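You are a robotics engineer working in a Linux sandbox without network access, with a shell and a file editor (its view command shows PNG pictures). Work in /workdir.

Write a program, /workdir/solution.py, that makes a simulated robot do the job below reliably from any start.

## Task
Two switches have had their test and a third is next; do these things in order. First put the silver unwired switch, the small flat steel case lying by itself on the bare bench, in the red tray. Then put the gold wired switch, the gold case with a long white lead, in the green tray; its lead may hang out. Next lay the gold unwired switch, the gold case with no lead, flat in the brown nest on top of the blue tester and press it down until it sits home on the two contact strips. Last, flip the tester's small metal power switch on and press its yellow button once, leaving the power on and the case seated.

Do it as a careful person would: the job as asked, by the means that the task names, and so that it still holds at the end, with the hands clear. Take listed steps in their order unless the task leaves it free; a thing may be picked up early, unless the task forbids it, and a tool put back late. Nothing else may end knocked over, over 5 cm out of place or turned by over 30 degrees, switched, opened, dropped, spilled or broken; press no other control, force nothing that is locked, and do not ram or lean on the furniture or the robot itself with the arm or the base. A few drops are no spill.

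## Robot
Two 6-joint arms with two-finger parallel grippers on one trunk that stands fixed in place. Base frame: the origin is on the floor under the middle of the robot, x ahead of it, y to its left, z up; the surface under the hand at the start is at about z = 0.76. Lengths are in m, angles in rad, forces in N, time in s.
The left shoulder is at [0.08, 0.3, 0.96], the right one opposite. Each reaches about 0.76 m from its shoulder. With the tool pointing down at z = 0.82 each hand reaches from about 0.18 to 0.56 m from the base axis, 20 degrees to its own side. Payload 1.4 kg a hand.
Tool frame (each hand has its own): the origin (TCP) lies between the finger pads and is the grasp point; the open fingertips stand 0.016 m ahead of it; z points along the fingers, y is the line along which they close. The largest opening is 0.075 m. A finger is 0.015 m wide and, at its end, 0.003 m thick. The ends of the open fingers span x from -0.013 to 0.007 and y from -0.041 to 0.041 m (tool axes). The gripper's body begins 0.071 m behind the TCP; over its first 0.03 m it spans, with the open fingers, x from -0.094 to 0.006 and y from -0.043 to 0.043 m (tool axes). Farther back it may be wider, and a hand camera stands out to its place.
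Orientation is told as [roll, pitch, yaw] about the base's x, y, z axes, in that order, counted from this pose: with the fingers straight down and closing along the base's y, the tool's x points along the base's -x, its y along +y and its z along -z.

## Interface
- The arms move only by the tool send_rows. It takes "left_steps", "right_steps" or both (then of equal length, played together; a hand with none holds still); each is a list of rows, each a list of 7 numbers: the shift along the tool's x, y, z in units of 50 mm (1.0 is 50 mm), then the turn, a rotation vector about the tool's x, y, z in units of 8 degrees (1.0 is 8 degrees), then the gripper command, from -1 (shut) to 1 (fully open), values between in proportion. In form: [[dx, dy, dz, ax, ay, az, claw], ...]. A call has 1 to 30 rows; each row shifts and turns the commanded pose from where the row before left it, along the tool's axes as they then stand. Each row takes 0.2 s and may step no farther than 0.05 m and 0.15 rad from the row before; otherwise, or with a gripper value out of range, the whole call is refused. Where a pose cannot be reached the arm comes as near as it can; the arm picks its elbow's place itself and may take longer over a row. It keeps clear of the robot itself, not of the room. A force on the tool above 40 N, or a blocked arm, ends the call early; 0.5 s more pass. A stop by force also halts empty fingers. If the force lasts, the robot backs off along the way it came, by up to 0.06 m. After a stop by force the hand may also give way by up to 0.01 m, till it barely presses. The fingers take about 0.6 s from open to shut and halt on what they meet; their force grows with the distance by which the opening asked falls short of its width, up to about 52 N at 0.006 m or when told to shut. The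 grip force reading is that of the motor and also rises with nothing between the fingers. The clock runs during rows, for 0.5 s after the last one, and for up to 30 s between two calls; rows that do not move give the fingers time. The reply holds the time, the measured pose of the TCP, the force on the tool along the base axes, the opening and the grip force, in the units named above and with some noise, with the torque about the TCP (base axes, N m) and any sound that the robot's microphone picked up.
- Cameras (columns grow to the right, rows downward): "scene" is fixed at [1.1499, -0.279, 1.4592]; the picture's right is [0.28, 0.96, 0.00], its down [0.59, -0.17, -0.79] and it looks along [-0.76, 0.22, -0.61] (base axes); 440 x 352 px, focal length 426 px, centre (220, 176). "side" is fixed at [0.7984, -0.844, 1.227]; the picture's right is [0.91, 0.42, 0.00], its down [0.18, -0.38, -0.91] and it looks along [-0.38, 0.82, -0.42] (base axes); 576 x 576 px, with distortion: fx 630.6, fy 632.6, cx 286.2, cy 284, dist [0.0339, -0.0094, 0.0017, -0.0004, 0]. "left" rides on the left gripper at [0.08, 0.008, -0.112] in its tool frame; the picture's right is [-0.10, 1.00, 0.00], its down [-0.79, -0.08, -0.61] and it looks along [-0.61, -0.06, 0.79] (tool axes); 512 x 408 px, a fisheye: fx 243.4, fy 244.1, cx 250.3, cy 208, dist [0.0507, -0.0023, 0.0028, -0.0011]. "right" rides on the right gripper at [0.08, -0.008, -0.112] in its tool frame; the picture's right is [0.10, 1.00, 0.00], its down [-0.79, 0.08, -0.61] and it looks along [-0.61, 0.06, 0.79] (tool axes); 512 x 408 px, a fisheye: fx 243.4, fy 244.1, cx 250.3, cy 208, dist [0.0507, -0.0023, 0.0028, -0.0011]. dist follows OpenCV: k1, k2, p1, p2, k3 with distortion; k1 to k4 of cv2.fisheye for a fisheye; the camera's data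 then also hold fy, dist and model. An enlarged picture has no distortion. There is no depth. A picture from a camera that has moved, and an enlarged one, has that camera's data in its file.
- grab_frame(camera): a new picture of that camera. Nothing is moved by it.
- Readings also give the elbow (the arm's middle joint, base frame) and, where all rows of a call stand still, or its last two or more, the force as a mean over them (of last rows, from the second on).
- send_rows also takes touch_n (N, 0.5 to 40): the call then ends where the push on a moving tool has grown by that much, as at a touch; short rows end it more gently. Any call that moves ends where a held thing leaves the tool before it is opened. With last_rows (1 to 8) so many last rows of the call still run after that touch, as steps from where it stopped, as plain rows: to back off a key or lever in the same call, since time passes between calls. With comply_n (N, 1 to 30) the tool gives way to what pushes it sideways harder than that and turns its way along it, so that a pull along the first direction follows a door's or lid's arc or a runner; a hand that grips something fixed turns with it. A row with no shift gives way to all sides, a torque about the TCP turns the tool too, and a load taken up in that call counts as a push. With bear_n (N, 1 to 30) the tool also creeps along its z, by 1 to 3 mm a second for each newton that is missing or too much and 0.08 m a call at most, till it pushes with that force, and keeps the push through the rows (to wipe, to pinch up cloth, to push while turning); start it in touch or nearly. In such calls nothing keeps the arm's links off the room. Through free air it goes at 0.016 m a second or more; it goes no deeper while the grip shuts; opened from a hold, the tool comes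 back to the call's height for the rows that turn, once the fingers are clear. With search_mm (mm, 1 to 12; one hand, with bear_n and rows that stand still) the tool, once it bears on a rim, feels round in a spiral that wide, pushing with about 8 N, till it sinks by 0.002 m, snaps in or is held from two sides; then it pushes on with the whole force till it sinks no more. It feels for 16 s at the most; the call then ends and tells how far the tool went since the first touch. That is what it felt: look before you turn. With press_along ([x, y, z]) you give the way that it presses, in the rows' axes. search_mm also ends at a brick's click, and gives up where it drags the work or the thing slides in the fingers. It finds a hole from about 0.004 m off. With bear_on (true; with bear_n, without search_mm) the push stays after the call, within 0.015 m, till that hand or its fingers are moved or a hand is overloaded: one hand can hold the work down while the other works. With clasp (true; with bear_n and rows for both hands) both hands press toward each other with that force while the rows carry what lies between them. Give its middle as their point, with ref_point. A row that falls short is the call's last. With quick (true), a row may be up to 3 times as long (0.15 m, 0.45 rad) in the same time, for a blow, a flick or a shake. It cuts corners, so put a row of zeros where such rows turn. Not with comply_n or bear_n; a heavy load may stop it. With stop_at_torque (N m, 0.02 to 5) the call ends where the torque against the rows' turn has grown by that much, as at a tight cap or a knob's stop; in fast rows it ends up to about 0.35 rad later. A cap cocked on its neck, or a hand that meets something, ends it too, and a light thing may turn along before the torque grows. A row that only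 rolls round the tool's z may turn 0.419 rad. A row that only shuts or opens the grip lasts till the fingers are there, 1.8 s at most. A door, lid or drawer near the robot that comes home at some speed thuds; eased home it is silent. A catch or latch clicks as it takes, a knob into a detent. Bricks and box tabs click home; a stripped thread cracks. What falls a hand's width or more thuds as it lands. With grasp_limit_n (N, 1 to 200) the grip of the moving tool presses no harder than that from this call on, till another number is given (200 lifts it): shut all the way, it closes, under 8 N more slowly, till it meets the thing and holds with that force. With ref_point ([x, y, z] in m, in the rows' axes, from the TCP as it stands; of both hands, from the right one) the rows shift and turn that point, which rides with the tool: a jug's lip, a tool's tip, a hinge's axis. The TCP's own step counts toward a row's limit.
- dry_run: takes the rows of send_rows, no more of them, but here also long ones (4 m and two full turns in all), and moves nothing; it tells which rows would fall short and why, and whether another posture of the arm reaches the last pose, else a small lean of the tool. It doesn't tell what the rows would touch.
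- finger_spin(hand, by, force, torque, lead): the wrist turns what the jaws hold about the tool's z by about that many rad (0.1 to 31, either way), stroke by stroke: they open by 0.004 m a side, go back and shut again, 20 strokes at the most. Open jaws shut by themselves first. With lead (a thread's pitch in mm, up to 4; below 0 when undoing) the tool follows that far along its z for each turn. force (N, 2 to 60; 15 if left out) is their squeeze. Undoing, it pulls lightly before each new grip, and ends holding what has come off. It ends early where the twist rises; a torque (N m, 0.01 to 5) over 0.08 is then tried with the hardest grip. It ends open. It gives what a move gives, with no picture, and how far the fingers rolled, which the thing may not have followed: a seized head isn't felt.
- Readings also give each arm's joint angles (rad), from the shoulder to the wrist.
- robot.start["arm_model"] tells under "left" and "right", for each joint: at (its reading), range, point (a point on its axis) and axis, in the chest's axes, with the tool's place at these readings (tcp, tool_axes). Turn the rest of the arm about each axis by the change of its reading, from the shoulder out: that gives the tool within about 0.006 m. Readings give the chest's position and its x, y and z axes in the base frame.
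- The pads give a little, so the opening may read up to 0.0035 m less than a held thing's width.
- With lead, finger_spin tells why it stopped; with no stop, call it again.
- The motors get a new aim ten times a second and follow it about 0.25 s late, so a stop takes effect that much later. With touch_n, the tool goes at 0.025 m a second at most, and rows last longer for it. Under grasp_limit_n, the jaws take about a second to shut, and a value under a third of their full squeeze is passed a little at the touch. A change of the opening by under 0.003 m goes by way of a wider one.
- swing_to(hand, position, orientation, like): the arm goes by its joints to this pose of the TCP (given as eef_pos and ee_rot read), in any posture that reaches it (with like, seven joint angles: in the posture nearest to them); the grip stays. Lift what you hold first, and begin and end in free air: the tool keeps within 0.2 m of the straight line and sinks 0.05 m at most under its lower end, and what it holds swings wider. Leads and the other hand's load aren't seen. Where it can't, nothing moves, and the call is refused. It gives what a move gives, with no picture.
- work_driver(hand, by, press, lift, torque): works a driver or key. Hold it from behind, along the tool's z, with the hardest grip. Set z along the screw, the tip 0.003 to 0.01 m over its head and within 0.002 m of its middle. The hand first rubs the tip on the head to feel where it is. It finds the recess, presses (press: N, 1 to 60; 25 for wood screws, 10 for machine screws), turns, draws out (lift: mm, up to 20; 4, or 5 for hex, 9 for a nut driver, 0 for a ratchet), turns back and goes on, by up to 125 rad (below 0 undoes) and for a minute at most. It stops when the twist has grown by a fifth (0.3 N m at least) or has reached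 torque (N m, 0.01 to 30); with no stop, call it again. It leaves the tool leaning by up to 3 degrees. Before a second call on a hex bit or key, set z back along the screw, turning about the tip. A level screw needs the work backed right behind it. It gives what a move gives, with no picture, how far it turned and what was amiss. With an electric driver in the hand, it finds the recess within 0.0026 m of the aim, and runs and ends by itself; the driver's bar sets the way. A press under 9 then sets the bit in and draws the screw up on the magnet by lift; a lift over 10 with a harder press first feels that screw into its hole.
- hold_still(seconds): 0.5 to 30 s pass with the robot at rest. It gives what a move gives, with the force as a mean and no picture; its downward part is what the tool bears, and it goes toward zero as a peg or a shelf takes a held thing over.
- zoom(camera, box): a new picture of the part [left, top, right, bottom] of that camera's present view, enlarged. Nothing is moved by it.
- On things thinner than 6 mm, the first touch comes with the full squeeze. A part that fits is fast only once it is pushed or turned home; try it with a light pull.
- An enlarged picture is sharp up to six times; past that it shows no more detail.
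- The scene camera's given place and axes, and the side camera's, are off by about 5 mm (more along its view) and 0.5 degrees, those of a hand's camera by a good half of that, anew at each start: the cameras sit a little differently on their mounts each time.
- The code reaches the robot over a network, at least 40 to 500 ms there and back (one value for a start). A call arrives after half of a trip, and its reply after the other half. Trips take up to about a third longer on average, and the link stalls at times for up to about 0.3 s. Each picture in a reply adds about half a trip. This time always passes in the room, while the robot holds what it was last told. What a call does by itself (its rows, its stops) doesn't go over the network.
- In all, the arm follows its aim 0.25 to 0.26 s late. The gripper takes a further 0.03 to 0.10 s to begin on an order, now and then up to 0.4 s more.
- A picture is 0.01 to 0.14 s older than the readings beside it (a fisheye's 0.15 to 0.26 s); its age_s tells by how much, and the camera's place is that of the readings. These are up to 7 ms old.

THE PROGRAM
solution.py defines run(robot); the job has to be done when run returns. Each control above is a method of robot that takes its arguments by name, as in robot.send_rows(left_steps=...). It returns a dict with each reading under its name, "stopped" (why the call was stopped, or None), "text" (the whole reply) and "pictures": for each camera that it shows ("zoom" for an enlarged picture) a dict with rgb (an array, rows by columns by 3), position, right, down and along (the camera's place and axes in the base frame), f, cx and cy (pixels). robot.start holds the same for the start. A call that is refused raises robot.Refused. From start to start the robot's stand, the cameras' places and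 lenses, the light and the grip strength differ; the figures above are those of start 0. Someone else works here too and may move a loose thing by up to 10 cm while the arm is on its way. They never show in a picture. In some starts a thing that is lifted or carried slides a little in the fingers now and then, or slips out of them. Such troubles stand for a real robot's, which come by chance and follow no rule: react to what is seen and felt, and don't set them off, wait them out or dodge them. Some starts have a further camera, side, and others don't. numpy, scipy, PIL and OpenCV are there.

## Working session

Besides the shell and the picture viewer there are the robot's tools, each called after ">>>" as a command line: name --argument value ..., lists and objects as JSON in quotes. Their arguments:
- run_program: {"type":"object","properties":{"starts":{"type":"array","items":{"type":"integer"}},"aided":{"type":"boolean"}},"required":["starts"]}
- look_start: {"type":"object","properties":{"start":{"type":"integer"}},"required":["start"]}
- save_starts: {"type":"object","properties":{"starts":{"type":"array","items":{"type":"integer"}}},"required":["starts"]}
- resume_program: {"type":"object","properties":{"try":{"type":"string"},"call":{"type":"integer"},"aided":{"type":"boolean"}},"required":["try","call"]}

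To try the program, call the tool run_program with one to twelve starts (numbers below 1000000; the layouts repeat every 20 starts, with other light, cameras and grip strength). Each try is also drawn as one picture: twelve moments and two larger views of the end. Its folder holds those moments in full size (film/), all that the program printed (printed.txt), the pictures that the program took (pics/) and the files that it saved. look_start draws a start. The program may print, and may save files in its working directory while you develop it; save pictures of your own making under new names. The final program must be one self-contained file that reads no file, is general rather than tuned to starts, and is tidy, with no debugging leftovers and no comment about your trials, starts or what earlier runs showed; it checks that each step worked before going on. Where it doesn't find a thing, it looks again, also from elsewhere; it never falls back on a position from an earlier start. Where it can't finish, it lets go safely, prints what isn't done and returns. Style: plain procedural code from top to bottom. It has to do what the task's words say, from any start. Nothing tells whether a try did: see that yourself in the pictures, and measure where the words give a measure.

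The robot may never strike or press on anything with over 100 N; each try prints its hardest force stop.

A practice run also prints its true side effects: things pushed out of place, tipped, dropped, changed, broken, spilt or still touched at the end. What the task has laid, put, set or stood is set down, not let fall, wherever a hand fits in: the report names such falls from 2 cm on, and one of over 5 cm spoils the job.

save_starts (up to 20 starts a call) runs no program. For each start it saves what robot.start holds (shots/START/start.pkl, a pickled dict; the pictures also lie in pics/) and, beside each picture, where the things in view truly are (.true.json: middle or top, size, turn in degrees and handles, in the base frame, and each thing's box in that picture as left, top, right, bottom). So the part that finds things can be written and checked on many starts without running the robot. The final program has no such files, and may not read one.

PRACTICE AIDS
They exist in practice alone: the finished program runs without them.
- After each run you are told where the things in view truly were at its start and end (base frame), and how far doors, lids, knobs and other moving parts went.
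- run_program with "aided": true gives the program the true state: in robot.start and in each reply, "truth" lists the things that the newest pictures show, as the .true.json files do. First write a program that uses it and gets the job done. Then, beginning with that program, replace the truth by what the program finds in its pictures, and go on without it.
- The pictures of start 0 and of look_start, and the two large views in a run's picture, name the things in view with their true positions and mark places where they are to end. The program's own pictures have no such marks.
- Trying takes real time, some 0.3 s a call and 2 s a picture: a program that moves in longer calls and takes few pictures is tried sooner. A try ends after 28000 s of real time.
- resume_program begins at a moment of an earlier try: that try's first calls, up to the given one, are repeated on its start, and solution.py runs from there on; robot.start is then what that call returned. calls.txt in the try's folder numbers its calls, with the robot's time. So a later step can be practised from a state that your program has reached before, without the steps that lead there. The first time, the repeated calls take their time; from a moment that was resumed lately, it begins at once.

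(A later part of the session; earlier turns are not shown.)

```bash
cd /workdir && ls && wc -l src/*.py && cat runs/019_start0/dev.txt | head -150
```

```text
__pycache__
ba.py
base.py
dev.py
ds.py
ed.py
ev.py
ex.py
exp.py
exp2.py
fit0.py
g.pkl
inj.py
kin.py
lg.sh
m_left0.png
m_left1.png
m_right0.png
m_right1.png
m_scene0.png
m_scene1.png
man.py
mk.sh
mkinj.py
mkreg.py
mm.py
mont.py
pics
rect.py
reg.pkl
reg.py
regout.pkl
runs
shots
show.py
solution.py
src
start0
t1.py
t10.py
t11.py
t12.py
t13.py
t14.py
t15.py
t16.py
t17.py
t18.py
t19.py
t2.py
t3.py
t4.py
t5.py
t6.py
t7.py
t8.py
t9.py
tab.py
tips.pkl
tv.py
v.png
   68 src/a_head.py
   89 src/b_geom.py
  220 src/c_case.py
   82 src/d_tester.py
  111 src/e_bench.py
  232 src/f_move.py
  181 src/g_pick.py
   47 src/h_tray.py
  215 src/i_nest.py
   54 src/j_run.py
 1299 total
### PLAN {'slip': [['s', 'bring_over_tray', 'go', 0.3], ['w', 'bring_over_tray', 'go', 0.4], ['g', 'lay_in_nest', 'go', 1.0]]}
> find_fingertips left
  1 l t=1.2 p=[398.7 303.2 885.3] r=[ 0.5 -0.4  0.1] F=[-0.2  0.2 -0. ] w=75.0 
  2 zoom #0 unw[510, 230, 764] y-90 t0
  3 l t=5.7 p=[398.7 303.4 885.3] r=[ 0.5 -0.4  0.1] F=[-0.1 -0.1  0. ] w=0.0 
  4 zoom #1 unw[510, 230, 764] y-90 t0
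> find_fingertips right
  5 r t=7.4 p=[ 399.3 -299.5  884.4] r=[-0.4 -0.5  0.6] F=[ 0.3  0.1 -0. ] w=75.2 
  6 zoom #2 unw[550, -230, 764] y-90 t0 wir[570, -340, 764] y-90 t0
  7 r t=11.8 p=[ 399.4 -299.5  884.4] r=[-0.4 -0.5  0.6] F=[-0.   0.2  0. ] w=0.0 
  8 zoom #3 unw[550, -230, 764] y-90 t0 wir[570, -340, 764] y-90 t0
> put_in_tray silver False red
> find_tray red None
  9 r t=13.5 p=[ 398.1 -299.1  889.9] r=[-0.4  0.1  0.6] F=[-1.  -0.1 -1.8] w=0.0 
  10 r t=15.7 p=[ 465.5 -249.7  944.3] r=[  0.1 -22.    0.2] F=[-0.1 -0.8 -2.3] w=0.0 
  11 grab_frame #4 unw[550, -230, 764] y-90 t0 wir[570, -340, 764] y-90 t0
= spot_tray <[ 436.7 -152.   760. ] [0.  0.  3.6] whole=0.50>
  12 r t=18.1 p=[ 419.7 -150.7  947.6] r=[ -0.2 -23.8  -0.2] F=[3.9 1.  0.4] w=0.0 
  13 grab_frame #5 unw[550, -230, 764] y-90 t0 wir[570, -340, 764] y-90 t0
  14 grab_frame #6 unw[550, -230, 764] y-90 t0 wir[570, -340, 764] y-90 t0
= spot_tray <[ 442.3 -142.8  760. ] [0.  0.  2.7] whole=1.00>
= find_tray <[ 442.3 -142.8  760. ] [0.  0.  2.7] whole=1.00>
> find_case right silver False
  15 r t=20.9 p=[ 465.1 -253.3  951.3] r=[ -0.1 -24.    0.1] F=[-4.8 -0.  -1.3] w=0.0 
  16 grab_frame #7 unw[550, -230, 764] y-90 t0 wir[570, -340, 764] y-90 t0
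  17 zoom #8 unw[550, -230, 764] y-90 t0 wir[570, -340, 764] y-90 t0
= fit_case <[ 566.  -228.2  765.1] [ -1.9 -18.1   1.8] support=0.88 match=0.81>
= find_case <[ 567. -228.  764.] [ -1.9 -18.1   1.8] support=0.88 match=0.81>
> pick right silver <[ 567. -228.  764.] [ -1.9 -18.1   1.8] support=0.88 match=0.81>
  18 r t=24.5 p=[ 560.9 -229.9  847.3] r=[  0.4 -28.2   1. ] F=[-6.5 -1.4  0.3] w=44.2 
  19 zoom #9 unw[550, -230, 764] y-90 t0 wir[570, -340, 764] y-90 t0
= fit_case <[ 558.4 -228.6  767.7] [-0.7 -9.7  2.9] support=0.80 match=0.85>
= take_as_level <[ 545.  -227.9  769.3] [-0.  -0.   2.9] support=0.80 match=0.85>
  20 r t=26.6 p=[ 543.1 -226.2  815.1] r=[ -0.6 -37.5   3.4] F=[ 6.2  0.8 -2.2] w=44.2 
  21 zoom #10 unw[550, -230, 764] y-90 t0 wir[570, -340, 764] y-90 t0
= fit_case <[ 550.2 -227.2  769.9] [-0.8  7.8  2.8] support=0.91 match=0.80>
= take_as_level <[ 556.3 -226.4  771.2] [-0.   0.   2.8] support=0.91 match=0.80>
  22 r t=28.7 p=[ 553.2 -225.9  828.4] r=[ -1.7 -31.6   3.8] F=[-6.3 -1.8  0.7] w=44.2 
  23 r t=30.0 p=[ 555.8 -225.9  821.4] r=[ -1.7 -30.6   3.8] F=[-6.3 -0.9  0.5] w=44.2 
  24 r t=31.3 p=[ 556.6 -225.9  806.1] r=[ -1.7 -30.8   3.7] F=[0.6 0.2 2.4] w=44.2 
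> lower_onto right [ 558.8 -226.3  767.2]
  25 r t=32.6 p=[ 552.6 -226.8  799.8] r=[ -1.7 -30.4   3.7] F=[ 0.5 -0.1  1.6] w=44.2 
  26 r t=33.9 p=[ 552.6 -227.1  795.4] r=[ -1.7 -30.2   3.7] F=[-2.1 -0.3  1.8] w=44.2 
  27 r t=35.2 p=[ 552.1 -226.7  790.6] r=[ -1.8 -29.9   3.8] F=[-4.3 -0.8  1.5] w=44.2 
  28 r t=36.5 p=[ 552.5 -226.5  786.4] r=[ -1.8 -29.8   3.8] F=[-6.2 -1.1  1.4] w=44.2 
  29 r t=37.8 p=[ 553.9 -226.9  783.5] r=[ -1.8 -29.8   3.7] F=[-5.3 -0.8  2. ] w=44.2 
  30 r t=39.1 p=[ 554.3 -226.4  783. ] r=[ -1.8 -29.8   3.8] F=[-7.  -1.2  3.8] w=44.2 
  31 r t=40.4 p=[ 554.3 -226.   782.6] r=[ -1.8 -29.7   3.8] F=[-7.7 -1.3  5.5] w=44.2 
  32 zoom #11 unw[550, -230, 764] y-90 t0 wir[570, -340, 764] y-90 t0
= fit_case <[ 555.6 -228.   768.1] [0.2 0.4 2.4] support=0.89 match=0.81>
  33 r t=43.9 p=[ 562.  -222.9  782.6] r=[ -1.1 -31.4   3.8] F=[-3.3 -0.5  3.3] w=0.0 
! pick the fingers did not close on the case
! put_in_tray the fingers did not close on the case
> back_off right
  34 r t=45.8 p=[ 555.7 -224.   819.8] r=[ -1.6 -29.2   4. ] F=[-1.3 -0.4 -2.6] w=0.0 
  35 r t=47.3 p=[ 555.9 -224.3  840. ] r=[ -1.6 -29.1   4. ] F=[-0.  -0.1 -2.9] w=0.0 
> put_in_tray silver False red
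> find_tray red [ 442.3 -142.8  760. ]
  36 r t=49.2 p=[ 557.5 -223.7  894.6] r=[ -1.7 -29.    4.1] F=[-1.  -1.  -2.9] w=0.0 
  37 r t=51.7 p=[ 423.5 -142.7  949.8] r=[ -1.3 -25.7   0.7] F=[4.1 2.1 0.2] w=0.0 
  38 grab_frame #12 unw[540, -216, 764] y-84 t0 wir[570, -340, 764] y-90 t0
= spot_tray <[ 431.6 -140.   767.2] [0.  0.  0.9] whole=0.92>
= find_tray <[ 431.6 -140.   767.2] [0.  0.  0.9] whole=0.92>
> find_case right silver False
  39 r t=54.4 p=[ 536.  -226.8  952.9] r=[ -1.7 -30.9   0.6] F=[-7.1 -1.  -1.7] w=0.0 
  40 grab_frame #13 unw[540, -216, 764] y-84 t0 wir[570, -340, 764] y-90 t0
  41 zoom #14 unw[540, -216, 764] y-84 t0 wir[570, -340, 764] y-90 t0
= fit_case <[ 546.4 -214.5  768. ] [-0.  -1.3  7.4] support=0.70 match=0.85>
= find_case <[ 544.7 -214.7  771.2] [-0.  -1.3  7.4] support=0.70 match=0.85>
> pick right silver <[ 544.7 -214.7  771.2] [-0.  -1.3  7.4] support=0.70 match=0.85>
  42 r t=57.5 p=[ 543.3 -217.3  855.8] r=[ -1.2 -31.    7.9] F=[0.  0.  2.1] w=43.8 
  43 zoom #15 unw[540, -216, 764] y-84 t0 wir[570, -340, 764] y-90 t0
= fit_case <[ 546.4 -213.3  768.7] [ 0.7 -6.7  8.1] support=0.74 match=0.83>
= take_as_level <[ 536.3 -215.2  768.9] [ 0.  -0.   8.1] support=0.74 match=0.83>
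  44 r t=59.5 p=[ 530.7 -217.4  809.2] r=[ -1.4 -35.3   8.9] F=[ 4.3  0.1 -1.8] w=43.8 
  45 r t=60.9 p=[ 533.4 -215.4  828.4] r=[ -1.2 -37.8   8.9] F=[ 5.8  0.3 -1.4] w=43.8 
  46 zoom #16 unw[540, -216, 764] y-84 t0 wir[570, -340, 764] y-90 t0
= fit_case <[ 539.3 -212.8  770. ] [-0.6  4.9  8.6] support=0.75 match=0.71>
= take_as_level <[ 544.2 -211.9  770.7] [-0.   0.   8.6] support=0.75 match=0.71>
  47 r t=62.7 p=[ 541.3 -212.   828.3] r=[ -1.1 -33.9   9.3] F=[-6.3 -1.9  1. ] w=43.8 
  48 r t=64.0 p=[ 541.9 -211.7  815.9] r=[ -1.1 -31.6   9.3] F=[-6.2 -1.6  0.6] w=43.8 
  49 r t=65.3 p=[ 545.3 -210.7  802.4] r=[ -1.1 -31.9   9.3] F=[ 0.3 -0.5  2.1] w=43.8 
> lower_onto right [ 546.7 -211.5  766.7]
  50 r t=66.6 p=[ 544.1 -211.2  798.4] r=[ -1.1 -31.8   9.3] F=[0.2 0.5 2.1] w=43.8 
  51 r t=67.9 p=[ 542.4 -211.8  794.2] r=[ -1.1 -31.7   9.3] F=[0.2 0.1 2.2] w=43.8 
  52 r t=69.2 p=[ 542.6 -212.3  789.2] r=[ -1.1 -31.6   9.3] F=[-0.7  0.   2.1] w=43.8 
  53 r t=70.5 p=[ 542.9 -212.7  783.8] r=[ -1.2 -31.5   9.3] F=[-1.6 -0.2  1.7] w=43.8 
  54 r t=71.8 p=[ 543.4 -212.2  783.1] r=[ -1.2 -31.6   9.3] F=[-0.6  0.2  3.9] w=43.8 
  55 r t=73.1 p=[ 543.4 -212.2  782.9] r=[ -1.2 -31.6   9.3] F=[-1.7 -0.2  6. ] w=43.3 
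  56 zoom #17 unw[540, -216, 764] y-84 t0 wir[570, -340, 764] y-90 t0
= fit_case <[ 558.5 -220.5  760.9] [ 3.6 -8.4 13.2] support=0.71 match=0.57>
! pick the fingers came down beside the case
! put_in_tray the fingers came down beside the case
> back_off right
  57 r t=74.9 p=[ 543.3 -211.9  782.8] r=[ -1.2 -31.6   9.4] F=[0.2 0.2 5.3] w=43.5 
  58 r t=76.8 p=[ 538.8 -214.2  821.9] r=[ -1.3 -30.3   9.4] F=[ 0.   0.2 -2.9] w=43.5 
  59 r t=78.4 p=[ 538.2 -213.5  840. ] r=[ -1.3 -30.3   9.5] F=[ 0.1 -0.1 -2.7] w=43.5 
> put_in_tray silver False red
> find_tray red [ 431.6 -140.   767.2]
  60 r t=80.3 p=[ 537.8 -213.1  893.8] r=[ -1.3 -30.2   9.6] F=[ 0.9  0.  -3.1] w=43.5 
  61 r t=82.8 p=[ 413.6 -141.5  954.1] r=[ -0.8 -27.4   1.4] F=[4.7 2.  0.8] w=43.5 
  62 grab_frame #18 unw[540, -216, 764] y-84 t0 wir[570, -340, 764] y-90 t0
= spot_tray <[ 425.1 -139.8  766.7] [0.  0.  0.6] whole=0.92>
= find_tray <[ 425.1 -139.8  766.7] [0.  0.  0.6] whole=0.92>
> find_case right silver False
  63 r t=85.5 p=[ 517.5 -213.3  948.7] r=[ -1.7 -27.    0.1] F=[-7.6 -1.  -2.4] w=43.5 
  64 grab_frame #19 unw[540, -216, 764] y-84 t0 wir[570, -340, 764] y-90 t0
  65 zoom #20 unw[540, -216, 764] y-84 t0 wir[570, -340, 764] y-90 t0
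= fit_case <[ 541.1 -212.6  766.4] [-0.7 -0.5  6.4] support=0.85 match=0.83>
= find_case <[ 538.7 -212.7  770.7] [-0.7 -0.5  6.4] support=0.85 match=0.83>
> pick right silver <[ 538.7 -212.7  770.7] [-0.7 -0.5  6.4] support=0.85 match=0.83>
  66 r t=88.3 p=[ 535.2 -213.   855.3] r=[ -1.1 -32.6   7.4] F=[1.3 0.8 1.7] w=43.5 
  67 zoom #21 unw[540, -216, 764] y-84 t0 wir[570, -340, 764] y-90 t0
= fit_case <[ 543.8 -214.4  768.9] [ 0.3 -3.2  8. ] support=0.93 match=0.86>
= take_as_level <[ 539.  -215.2  768.6] [ 0. -0.  8.] support=0.93 match=0.86>
  68 r t=90.3 p=[ 535.6 -216.1  825.3] r=[ -1.4 -35.1   8.7] F=[-0.   1.1  2.1] w=43.5 
  69 zoom #22 unw[540, -216, 764] y-84 t0 wir[570, -340, 764] y-90 t0
= fit_case <[ 541.2 -215.1  769.3] [-0.7  2.9  8.1] support=0.86 match=0.76>
= take_as_level <[ 544.  -214.2  769.6] [-0.   0.   8.1] support=0.86 match=0.76>
  70 r t=92.1 p=[ 541.  -214.6  814. ] r=[ -1.6 -32.8   9.2] F=[-7.5 -1.3  0.9] w=43.5 
  71 r t=93.4 p=[ 543.7 -214.3  796.9] r=[ -1.6 -32.8   9.1] F=[-1.6 -0.   2.3] w=43.5 
> lower_onto right [ 546.4 -213.9  765.6]
  72 r t=94.7 p=[ 543.5 -214.5  794.4] r=[ -1.6 -32.8   9.1] F=[0.6 0.8 2.4] w=43.5 
  73 r t=96.0 p=[ 541.8 -214.9  790.5] r=[ -1.6 -32.7   9.1] F=[0.9 0.8 1.7] w=43.5 
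  74 r t=97.3 p=[ 542.2 -214.6  785.9] r=[ -1.6 -32.7   9.1] F=[-1.   0.   2.4] w=43.5 
  75 r t=98.6 p=[ 542.5 -214.5  783.3] r=[ -1.6 -32.7   9.2] F=[-0.5  0.3  2.7] w=43.5 
  76 r t=99.9 p=[ 542.5 -214.4  783. ] r=[ -1.6 -32.7   9.2] F=[-1.3  0.2  4.7] w=43.3 
  77 zoom #23 unw[540, -216, 764] y-84 t0 wir[570, -340, 764] y-90 t0
= fit_case <[ 545.8 -225.2  769.4] [ 3.1  1.7 12.4] support=0.63 match=0.62>
! pick the fingers came down beside the case
! put_in_tray the fingers came down beside the case
> back_off right
  78 r t=101.7 p=[ 542.5 -214.4  783. ] r=[ -1.6 -32.8   9.2] F=[-0.9  0.1  4. ] w=43.3 
  79 r t=103.6 p=[ 537.1 -214.6  823.9] r=[ -1.6 -31.4   9.3] F=[-0.8 -0.4 -2.7] w=43.5 
  80 r t=105.2 p=[ 537.5 -214.8  840.1] r=[ -1.6 -31.2   9.3] F=[ 0.7  0.  -2.9] w=43.5 
> put_in_tray silver False red
> find_tray red [ 425.1 -139.8  766.7]
  81 r t=107.1 p=[ 538.  -214.9  892.4] r=[ -1.6 -31.2   9.3] F=[ 0.2 -0.2 -2.7] w=43.5 
  82 r t=109.6 p=[ 405.4 -138.   952. ] r=[ -1.2 -27.9   1. ] F=[4.6 2.2 0.8] w=43.5 
  83 grab_frame #24 unw[540, -216, 764] y-84 t0 wir[570, -340, 764] y-90 t0
= spot_tray <[ 425.2 -137.7  765.6] [0. 0. 1.] whole=1.00>
= find_tray <[ 425.2 -137.7  765.6] [0. 0. 1.] whole=1.00>
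> find_case right silver False
  84 r t=112.2 p=[ 510.7 -212.5  951.8] r=[ -2.1 -27.4   1.1] F=[-7.1 -1.4 -2.4] w=43.5 
  85 grab_frame #25 unw[540, -216, 764] y-84 t0 wir[570, -340, 764] y-90 t0
  86 zoom #26 unw[540, -216, 764] y-84 t0 wir[570, -340, 764] y-90 t0
= fit_case <[ 540.9 -211.2  764.5] [-0.2 -0.8  6.5] support=0.77 match=0.85>
= find_case <[ 538.1 -211.4  769.6] [-0.2 -0.8  6.5] support=0.77 match=0.85>
> pick right silver <[ 538.1 -211.4  769.6] [-0.2 -0.8  6.5] support=0.77 match=0.85>
  87 r t=115.3 p=[ 537.3 -211.8  852.6] r=[ -1.8 -32.2   7.3] F=[-0.4  0.5  2. ] w=43.5 
```

```bash
cd /workdir && cat src/a_head.py src/b_geom.py src/c_case.py
```

```text
"""Sort two tested switches into their trays, then seat and test the third.

The hand cameras find every thing anew. Known shapes are fitted to the edges in
their pictures, which also shows how far a hand leans from where it is read.
"""
import cv2
import numpy as np
from scipy import ndimage
from scipy.optimize import least_squares
from scipy.spatial.transform import Rotation

UP = np.array([0.0, 0.0, 1.0])
BACK = np.array([-1.0, 0.0, 0.0])
BENCH_Z = 0.76

# The hands: tool axes with the fingers straight down, and in those axes the
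# fingertips' lowest corner and the wrist. A negative tilt points the fingers ahead.
DOWN = np.diag([-1.0, 1.0, -1.0])
TIP = np.array([0.004, 0.0, 0.016])
WRIST = np.array([-0.042, 0.0, -0.2406])
SHOULDERS = {"left": np.array([0.08, 0.3, 0.96]), "right": np.array([0.08, -0.3, 0.96])}
WRIST_REACH = 0.47
WIDEST = 0.075
FINGER_END = 0.0045
MOST_LEAN = 0.18
GRIP_FORCE = 25
STEP = 0.004
USUAL_TILT = {"right": -0.5, "left": -0.66}
# Where a hand looks for things: x, and y toward its own side.
LOOKOUTS = ((0.47, 0.25), (0.38, 0.25), (0.56, 0.22), (0.47, 0.1),
            (0.37, 0.08), (0.47, 0.4), (0.34, 0.38), (0.3, 0.22))
# The joints are soft: the shift and the turn of the aim that press straight down with 1 N.
GIVE = np.array([[-0.0039, 0.0, -0.005], [0.0, 0.016, 0.0]])

# A switch case: half sizes along its short side, long side and height.
CASE = np.array([0.0095, 0.012, 0.004])
CASE_ROUNDING = 0.0009

# A tray: half sizes of its rim, and its height.
TRAY = np.array([0.06, 0.075])
TRAY_HEIGHT = 0.04

# The tester, counted from the middle of its nest's floor.
NEST_HEIGHT = 0.070
PANEL_Z = -0.0078
RIM_Z = 0.0018
SEAT_PLAY = np.array([0.0045, 0.0035])
BUTTON = np.array([-0.003, -0.072, 0.001])
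LEVER = np.array([-0.004, -0.125, 0.007])
PANEL = ((-0.0439, 0.1042), (-0.1591, 0.0518))
DISPLAY = ((0.0502, 0.0722), (-0.0591, 0.0350))
DISPLAY_Z = -0.005
NEST = ((-0.0218, 0.0218), (-0.0268, 0.0268))
# Outlines: x range, y range, height, bright inside (1) or outside (-1), points a side, sides.
TESTER_OUTLINES = [
    (*PANEL, PANEL_Z, 1, 40, (0, 1, 2, 3)),
    (*DISPLAY, DISPLAY_Z, 1, 16, (0, 1, 2, 3)),
    (*NEST, RIM_Z, -1, 16, (1, 2, 3)),
    ((-0.0224, 0.0224), (-0.0268, 0.0268), PANEL_Z, -1, 16, (0,)),
]

STATE = {}


class Amiss(Exception):
    """A step did not work out; it may be tried again."""


# ---------------------------------------------------------------- geometry

def unit(v):
    return v / (np.linalg.norm(v, axis=-1, keepdims=True) + 1e-12)


def turn(vector):
    return Rotation.from_rotvec(vector).as_matrix()


def heading(axes):
    return float(np.arctan2(-axes[0, 1], axes[1, 1]))


def lean(axes):
    return float(np.arccos(np.clip(axes[2, 2], -1, 1)))


def wrap(angle, period):
    return (angle + period / 2) % period - period / 2


def project(cam, points):
    """Pixels of points in the base frame."""
    d = np.asarray(points) - cam["position"]
    x, y, z = d @ cam["right"], d @ cam["down"], d @ cam["along"]
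    if cam.get("model") == "fisheye":
        r = np.hypot(x, y) + 1e-12
        t = np.arctan2(r, z)
        scale = t * np.polyval([*cam["dist"][::-1], 1], t * t) / r
    else:
        scale = 1 / np.maximum(z, 1e-6)
    return np.stack([cam["cx"] + cam["f"] * x * scale,
                     cam["cy"] + cam.get("fy", cam["f"]) * y * scale], -1)


def ray(cam, pixel):
    """Direction in the base frame in which a pixel looks."""
    x = (pixel[0] - cam["cx"]) / cam["f"]
    y = (pixel[1] - cam["cy"]) / cam.get("fy", cam["f"])
    z = 1.0
    if cam.get("model") == "fisheye":
        r = t = np.hypot(x, y) + 1e-12
        for _ in range(6):
            t = r / np.polyval([*cam["dist"][::-1], 1], t * t)
        x, y, z = x / r * np.sin(t), y / r * np.sin(t), np.cos(t)
    return unit(x * cam["right"] + y * cam["down"] + z * cam["along"])


def on_plane(cam, pixel, z):
    d = ray(cam, pixel)
    return cam["position"] + d * (z - cam["position"][2]) / min(d[2], -0.05)


def tones(cam):
    """Brightness, warmth and greenness of a picture, on a log scale."""
    if "tones" not in cam:
        r, g, b = np.moveaxis(np.log(cam["rgb"].astype(np.float32) + 8), -1, 0)
        cam["tones"] = np.dstack([(r + g + b) / 3, r - b, g - (r + b) / 2])
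    return cam["tones"]


def yellowness(rgb):
    return np.log((rgb[..., :2].min(-1) + 8.0) / (rgb[..., 2] + 8.0))


def sample(image, pixels):
    """Values of an image between its pixels, NaN beyond its border."""
    at = [pixels[..., 1], pixels[..., 0]]
    planes = np.moveaxis(np.atleast_3d(image), -1, 0)
    return np.stack([ndimage.map_coordinates(p, at, order=1, cval=np.nan) for p in planes], -1)


def edge_normals(cam, points, along, outward):
    """Pixels of points on edges, and the edges' outward normals in the picture."""
    pixels = project(cam, points)
    t = unit(project(cam, points + 1e-4 * along) - pixels)
    normals = np.stack([-t[..., 1], t[..., 0]], -1)
    side = ((project(cam, points + 1e-4 * outward) - pixels) * normals).sum(-1, keepdims=True)
    return pixels, normals * np.sign(side)


def peak_offsets(strength, index, offsets):
    """Places of the chosen peaks, finer than the steps of their profiles."""
    rows = np.arange(len(index))
    a, b, c = (strength[rows, index + i] for i in (-1, 0, 1))
    return offsets[index] + np.clip(0.25 * (a - c) / np.minimum(a - 2 * b + c, -1e-9), -0.5, 0.5)


# ---------------------------------------------------------------- seeing a case

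def case_edges(eye):
    """Pieces of a case's edges as seen from eye, all in the case's own axes.

    Gives points (pieces by 5), directions, outward normals and which pieces are
    on the silhouette; the others are creases between two faces in view.
    """
    half = CASE - CASE_ROUNDING
    points, along, outward, outline = [], [], [], []
    for axis, count in enumerate((3, 4, 1)):
        a, b = (axis + 1) % 3, (axis + 2) % 3
        for sa, sb in ((1, 1), (1, -1), (-1, 1), (-1, -1)):
            faces = int(sa * eye[a] > half[a]) + int(sb * eye[b] > half[b])
            if faces == 0:
                continue
            direction, corner = np.eye(3)[axis], np.zeros(3)
            corner[[a, b]] = sa, sb
            middle = corner * half
            normal = unit(np.cross(direction, middle - eye))
            normal *= np.sign(normal @ corner) or 1
            middle = middle + CASE_ROUNDING * (normal if faces == 1 else unit(corner))
            steps = np.linspace(-0.88, 0.88, 5 * count).reshape(count, 5, 1)
            points.extend(middle + steps * direction * half)
            along += [direction] * count
            outward += [normal] * count
            outline += [faces == 1] * count
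    return np.array(points), np.array(along), np.array(outward), np.array(outline)


def case_in_picture(cam, centre, axes):
    points, along, outward, outline = case_edges(axes.T @ (cam["position"] - centre))
    pixels, normals = edge_normals(cam, points @ axes.T + centre, (along @ axes.T)[:, None],
                                   (outward @ axes.T)[:, None])
    return points, pixels, normals, outline


def contrast(cam, metal):
    """The picture's tones, weighed for what sets that metal off from its ground."""
    if metal not in cam:
        weights = {"gold": [0.1, 1, 2], "silver": [1, 1, 2.5]}[metal]
        cam[metal] = cv2.GaussianBlur(tones(cam) * np.float32(weights), (0, 0), 1.0)
    return cam[metal]


def guess_case(cam, centre, poses, slack):
    """Slides a case's outline over the picture in each of the poses, at a few
    distances and up to slack from centre; gives the best matches."""
    shrink, bins = 3, 12
    image = contrast(cam, "silver")
    sharp = image - cv2.GaussianBlur(image, (0, 0), 5)
    gx, gy = (cv2.Sobel(sharp, cv2.CV_32F, *d, scale=1 / 8) for d in ((1, 0), (0, 1)))
    xx, xy, yy = (cv2.blur((u * v).sum(-1), (3, 3)) for u, v in ((gx, gx), (gx, gy), (gy, gy)))
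    distance = np.linalg.norm(centre - cam["position"])
    reach = int(slack * cam["f"] / distance / shrink)
    pad = 2 * reach + 1
    maps = []
    for angle in np.arange(bins) * np.pi / bins:
        across = (xx - yy) * np.cos(2 * angle) + 2 * xy * np.sin(2 * angle)
        strength = np.maximum(across, 0) / (xx + yy + 0.008 ** 2)
        strength = cv2.GaussianBlur(cv2.dilate(strength ** 2, np.ones((3, 3))), (0, 0), 2.5)
        maps.append(np.pad(strength[::shrink, ::shrink], pad))
    matches = []
    for axes in poses:
        for scale in (0.86, 0.93, 1.0, 1.07, 1.15):
            place = cam["position"] + scale * (centre - cam["position"])
            _, pixels, normals, _ = case_in_picture(cam, place, axes)
            pixels, normals = pixels[:, 1::2].reshape(-1, 2), normals[:, 1::2].reshape(-1, 2)
            which = np.round(np.arctan2(normals[:, 1], normals[:, 0]) / np.pi * bins).astype(int)
            total = np.zeros((pad, pad), np.float32)
            for (u, v), k in zip(np.round(pixels / shrink).astype(int) + pad - reach, which):
                window = maps[k % bins][max(v, 0):max(v + pad, 0), max(u, 0):max(u + pad, 0)]
                if window.shape == total.shape:
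                    total += window
            v, u = np.unravel_index(total.argmax(), total.shape)
            pixel = project(cam, place) + shrink * np.array([u - reach, v - reach])
            matches.append((total.max() / len(pixels),
                            cam["position"] + scale * distance * ray(cam, pixel), axes))
    return sorted(matches, key=lambda m: -m[0])[:3]


def refine_case(cam, metal, centre, axes, sunk):
    """Fits a case's silhouette to the sharp edges near it.

    The nest may hide the foot of a sunk one; the creases of its top and its known height stand in.
    """
    x = np.zeros(6)
    free = np.array([1, 1, not sunk])
    leeway = np.array([0.07, 0.07, 0.2, 0.02, 0.02, 0.02])
    zoom = cam["f"] / np.linalg.norm(centre - cam["position"]) / 9000
    for reach in np.array([14, 11, 8, 6, 4, 3]) * zoom:
        points, pixels, normals, used = case_in_picture(cam, centre + free * x[3:],
                                                        axes @ turn(x[:3]))
        points, n = points[:, 2], normals[:, 2]
        if sunk:
            used = (points[:, 2] > CASE[2] / 2) | (used & (points[:, 2] > -CASE[2] / 2))
        offsets = np.arange(-round(reach) - 4, round(reach) + 4.1, 0.5)
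        profiles = sample(contrast(cam, metal), pixels[:, :, None]
                          + offsets[:, None] * normals[:, :, None]).mean(1)
        strength = np.linalg.norm(np.nan_to_num(profiles[:, 2:] - profiles[:, :-2]), axis=-1)
        offsets = offsets[1:-1]
        peaks = strength - ndimage.grey_opening(strength, (1, 13))
        peaks *= (strength == ndimage.maximum_filter(strength, (1, 13))) & (peaks > 0.004)
        peaks[:, :6] = peaks[:, -6:] = 0
        if metal == "gold":
            merit = np.sqrt(peaks) * np.exp(-(offsets / reach) ** 2)
        else:  # Bare steel has glints inside its silhouette: take the outermost edge.
            merit = (peaks > 0.3 * peaks.max(1, keepdims=True)) * np.arange(len(offsets))
        index = np.maximum(merit.argmax(1), 1)
        seen = peaks.any(1) & used
        found = pixels[:, 2] + peak_offsets(strength, index, offsets)[:, None] * n

        def misfit(x):
            moved = points @ (axes @ turn(x[:3])).T + centre + free * x[3:]
            gaps = ((project(cam, moved) - found) * n).sum(1)[seen]
            return np.r_[gaps, x / leeway]

        fit = least_squares(misfit, x, loss="cauchy", f_scale=max(reach / 4, 1), x_scale=0.01)
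        x = fit.x
    support = np.exp(-(fit.fun[:-6] / 1.5) ** 2).sum() / used.sum()
    return {"centre": centre + free * x[3:], "axes": axes @ turn(x[:3]), "support": support}


def gauge_case(cam, case):
    """Sets a gold case's distance by its width between the upright edges of its silhouette.

    Its bevels mirror the surroundings, so these are the outermost edges with gold inside.
    """
    points, pixels, normals, outline = case_in_picture(cam, case["centre"], case["axes"])
    upright = outline & (np.ptp(points[..., 2], axis=1) > CASE[2])
    if upright.sum() != 2:
        return case
    pixels, normals = pixels[upright], normals[upright, 2]
    rows = np.linspace(pixels[:, 0], pixels[:, 2], 7, axis=1)
    distance = np.linalg.norm(case["centre"] - cam["position"])
    offsets = np.arange(*np.array([-0.0016, 0.002]) * cam["f"] / distance, 0.5)
    plain = cv2.GaussianBlur(cam["rgb"].astype(np.float32), (0, 0), 0.5)
    profiles = np.nan_to_num(sample(plain, rows[:, :, None]
                                    + offsets[:, None] * normals[:, None, None]))
    yellow = np.median(yellowness(profiles), axis=1)
    yellow -= yellow[:, -8:].mean(1, keepdims=True)
    inside = np.roll(yellow > 0.3 * yellow[:, :4].mean(1, keepdims=True), 5, axis=1)[:, 1:-1]
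    strength = np.median(np.linalg.norm(profiles[:, :, 2:] - profiles[:, :, :-2], axis=-1), axis=1)
    peaks = strength - ndimage.grey_opening(strength, (1, 11))
    peaks *= inside & (strength == ndimage.maximum_filter(strength, (1, 5)))
    peaks[:, :3] = peaks[:, -3:] = 0
    clear = peaks > np.maximum(0.15 * peaks.max(1, keepdims=True), 3)
    if not clear.any(1).all():
        return case
    index = (clear * np.arange(peaks.shape[1])).argmax(1)
    moved = peak_offsets(strength, index, offsets[1:-1])[:, None] * normals
    span = pixels[0, 2] - pixels[1, 2]
    scale = np.linalg.norm(span) / np.linalg.norm(span + moved[0] - moved[1])
    way = ray(cam, project(cam, case["centre"]) + moved.mean(0))
    return {**case, "centre": cam["position"] + scale * distance * way}


def has_plain_top(cam, case):
    """Tells a case from the empty pocket, whose outline is much the same."""
    t = np.linspace(-0.7, 0.7, 9)
    points = np.array([(x, y, 1) for x in t for y in t]) * CASE @ case["axes"].T + case["centre"]
    brightness = sample(contrast(cam, "silver"), project(cam, points))[:, 0]
    return np.ptp(np.percentile(brightness, (10, 90))) < 0.22


def may_be(metal, cam, case):
    """Whether a case has that metal's colour, wherever glare leaves it one."""
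    t = np.linspace(-0.95, 0.95, 11)
    points = np.array([(x, y, z) for x in t for y in t for z in (-0.5, 0.9)]) * CASE
    pixels = project(cam, points @ case["axes"].T + case["centre"])
    colours = sample(cam["rgb"].astype(np.float32), pixels)
    colours = colours[colours.max(1) < 245]
    if len(colours) < 5:
        return metal == "gold"
    yellow = np.median(yellowness(colours))
    return yellow > 0.14 if metal == "gold" else yellow < 0.3


def fit_case(cam, metal, centre, poses, slack, sunk=False):
    """The case that an enlarged picture shows within slack of centre, or None."""
    fits = []
    for match, place, axes in guess_case(cam, centre, poses, slack):
        if sunk:
            place = on_plane(cam, project(cam, place), centre[2])
        fits.append({**refine_case(cam, metal, place, axes, sunk), "match": match})
    fits = [f for f in fits if min(f["support"], f["match"]) > 0.55]
    fits = [f for f in fits if not sunk or has_plain_top(cam, f)]
    best = max(fits, key=lambda f: f["support"] + f["match"], default=None)
    return gauge_case(cam, best) if best and metal == "gold" and not sunk else best


def fit_held_case(cam, centre, square):
    """The gold case between the fingers, or None; they keep it square but may let it slide.

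    It is known by the face that it turns to the camera: gold, with an edge at all four sides.
    """
    plain = cv2.GaussianBlur(cam["rgb"].astype(np.float32), (0, 0), 1.2)
    slopes = [np.linalg.norm(slope, axis=-1) for slope in np.gradient(plain, axis=(0, 1))]
    level, upright = (cv2.dilate(slope / (slope + 4), np.ones((3, 3))) for slope in slopes)
    gold = np.clip(yellowness(plain) / 0.5, 0, 1)
    t, one = np.linspace(-0.75, 0.75, 6), np.ones(6)
    marks = [(level, t, -one), (level, t, 0.9 * one), (upright, -one, t), (upright, one, t),
             (gold, t, -0.5 * one), (gold, t, 0.5 * one)]
    sight = unit(centre - cam["position"])
    grid = np.meshgrid(np.arange(-0.016, 0.0121, 0.002), np.arange(-0.002, 0.0021, 0.0003),
                       np.arange(-0.01, 0.0101, 0.0003))
    ways = np.array([sight, square[:, 1], unit(np.cross(sight, square[:, 1]))])
    centres = centre + np.reshape(grid, (3, -1)).T @ ways
    fits = []
    for roll in (-0.08, -0.04, 0, 0.04, 0.08):
        axes = square @ turn([roll, 0.08, 0])
        matches = np.ones(len(centres))
        for image, ys, zs in marks:
            points = (np.stack([-0.95 * one, ys, zs], -1) * CASE) @ axes.T
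            matches *= np.nan_to_num(sample(image, project(cam, centres[:, None] + points))).mean((1, 2))
        fits.append({"centre": centres[matches.argmax()], "axes": axes, "match": matches.max() ** (1 / 6)})
    best = max(fits, key=lambda f: f["match"])
    return gauge_case(cam, best) if best["match"] > 0.74 else None
```

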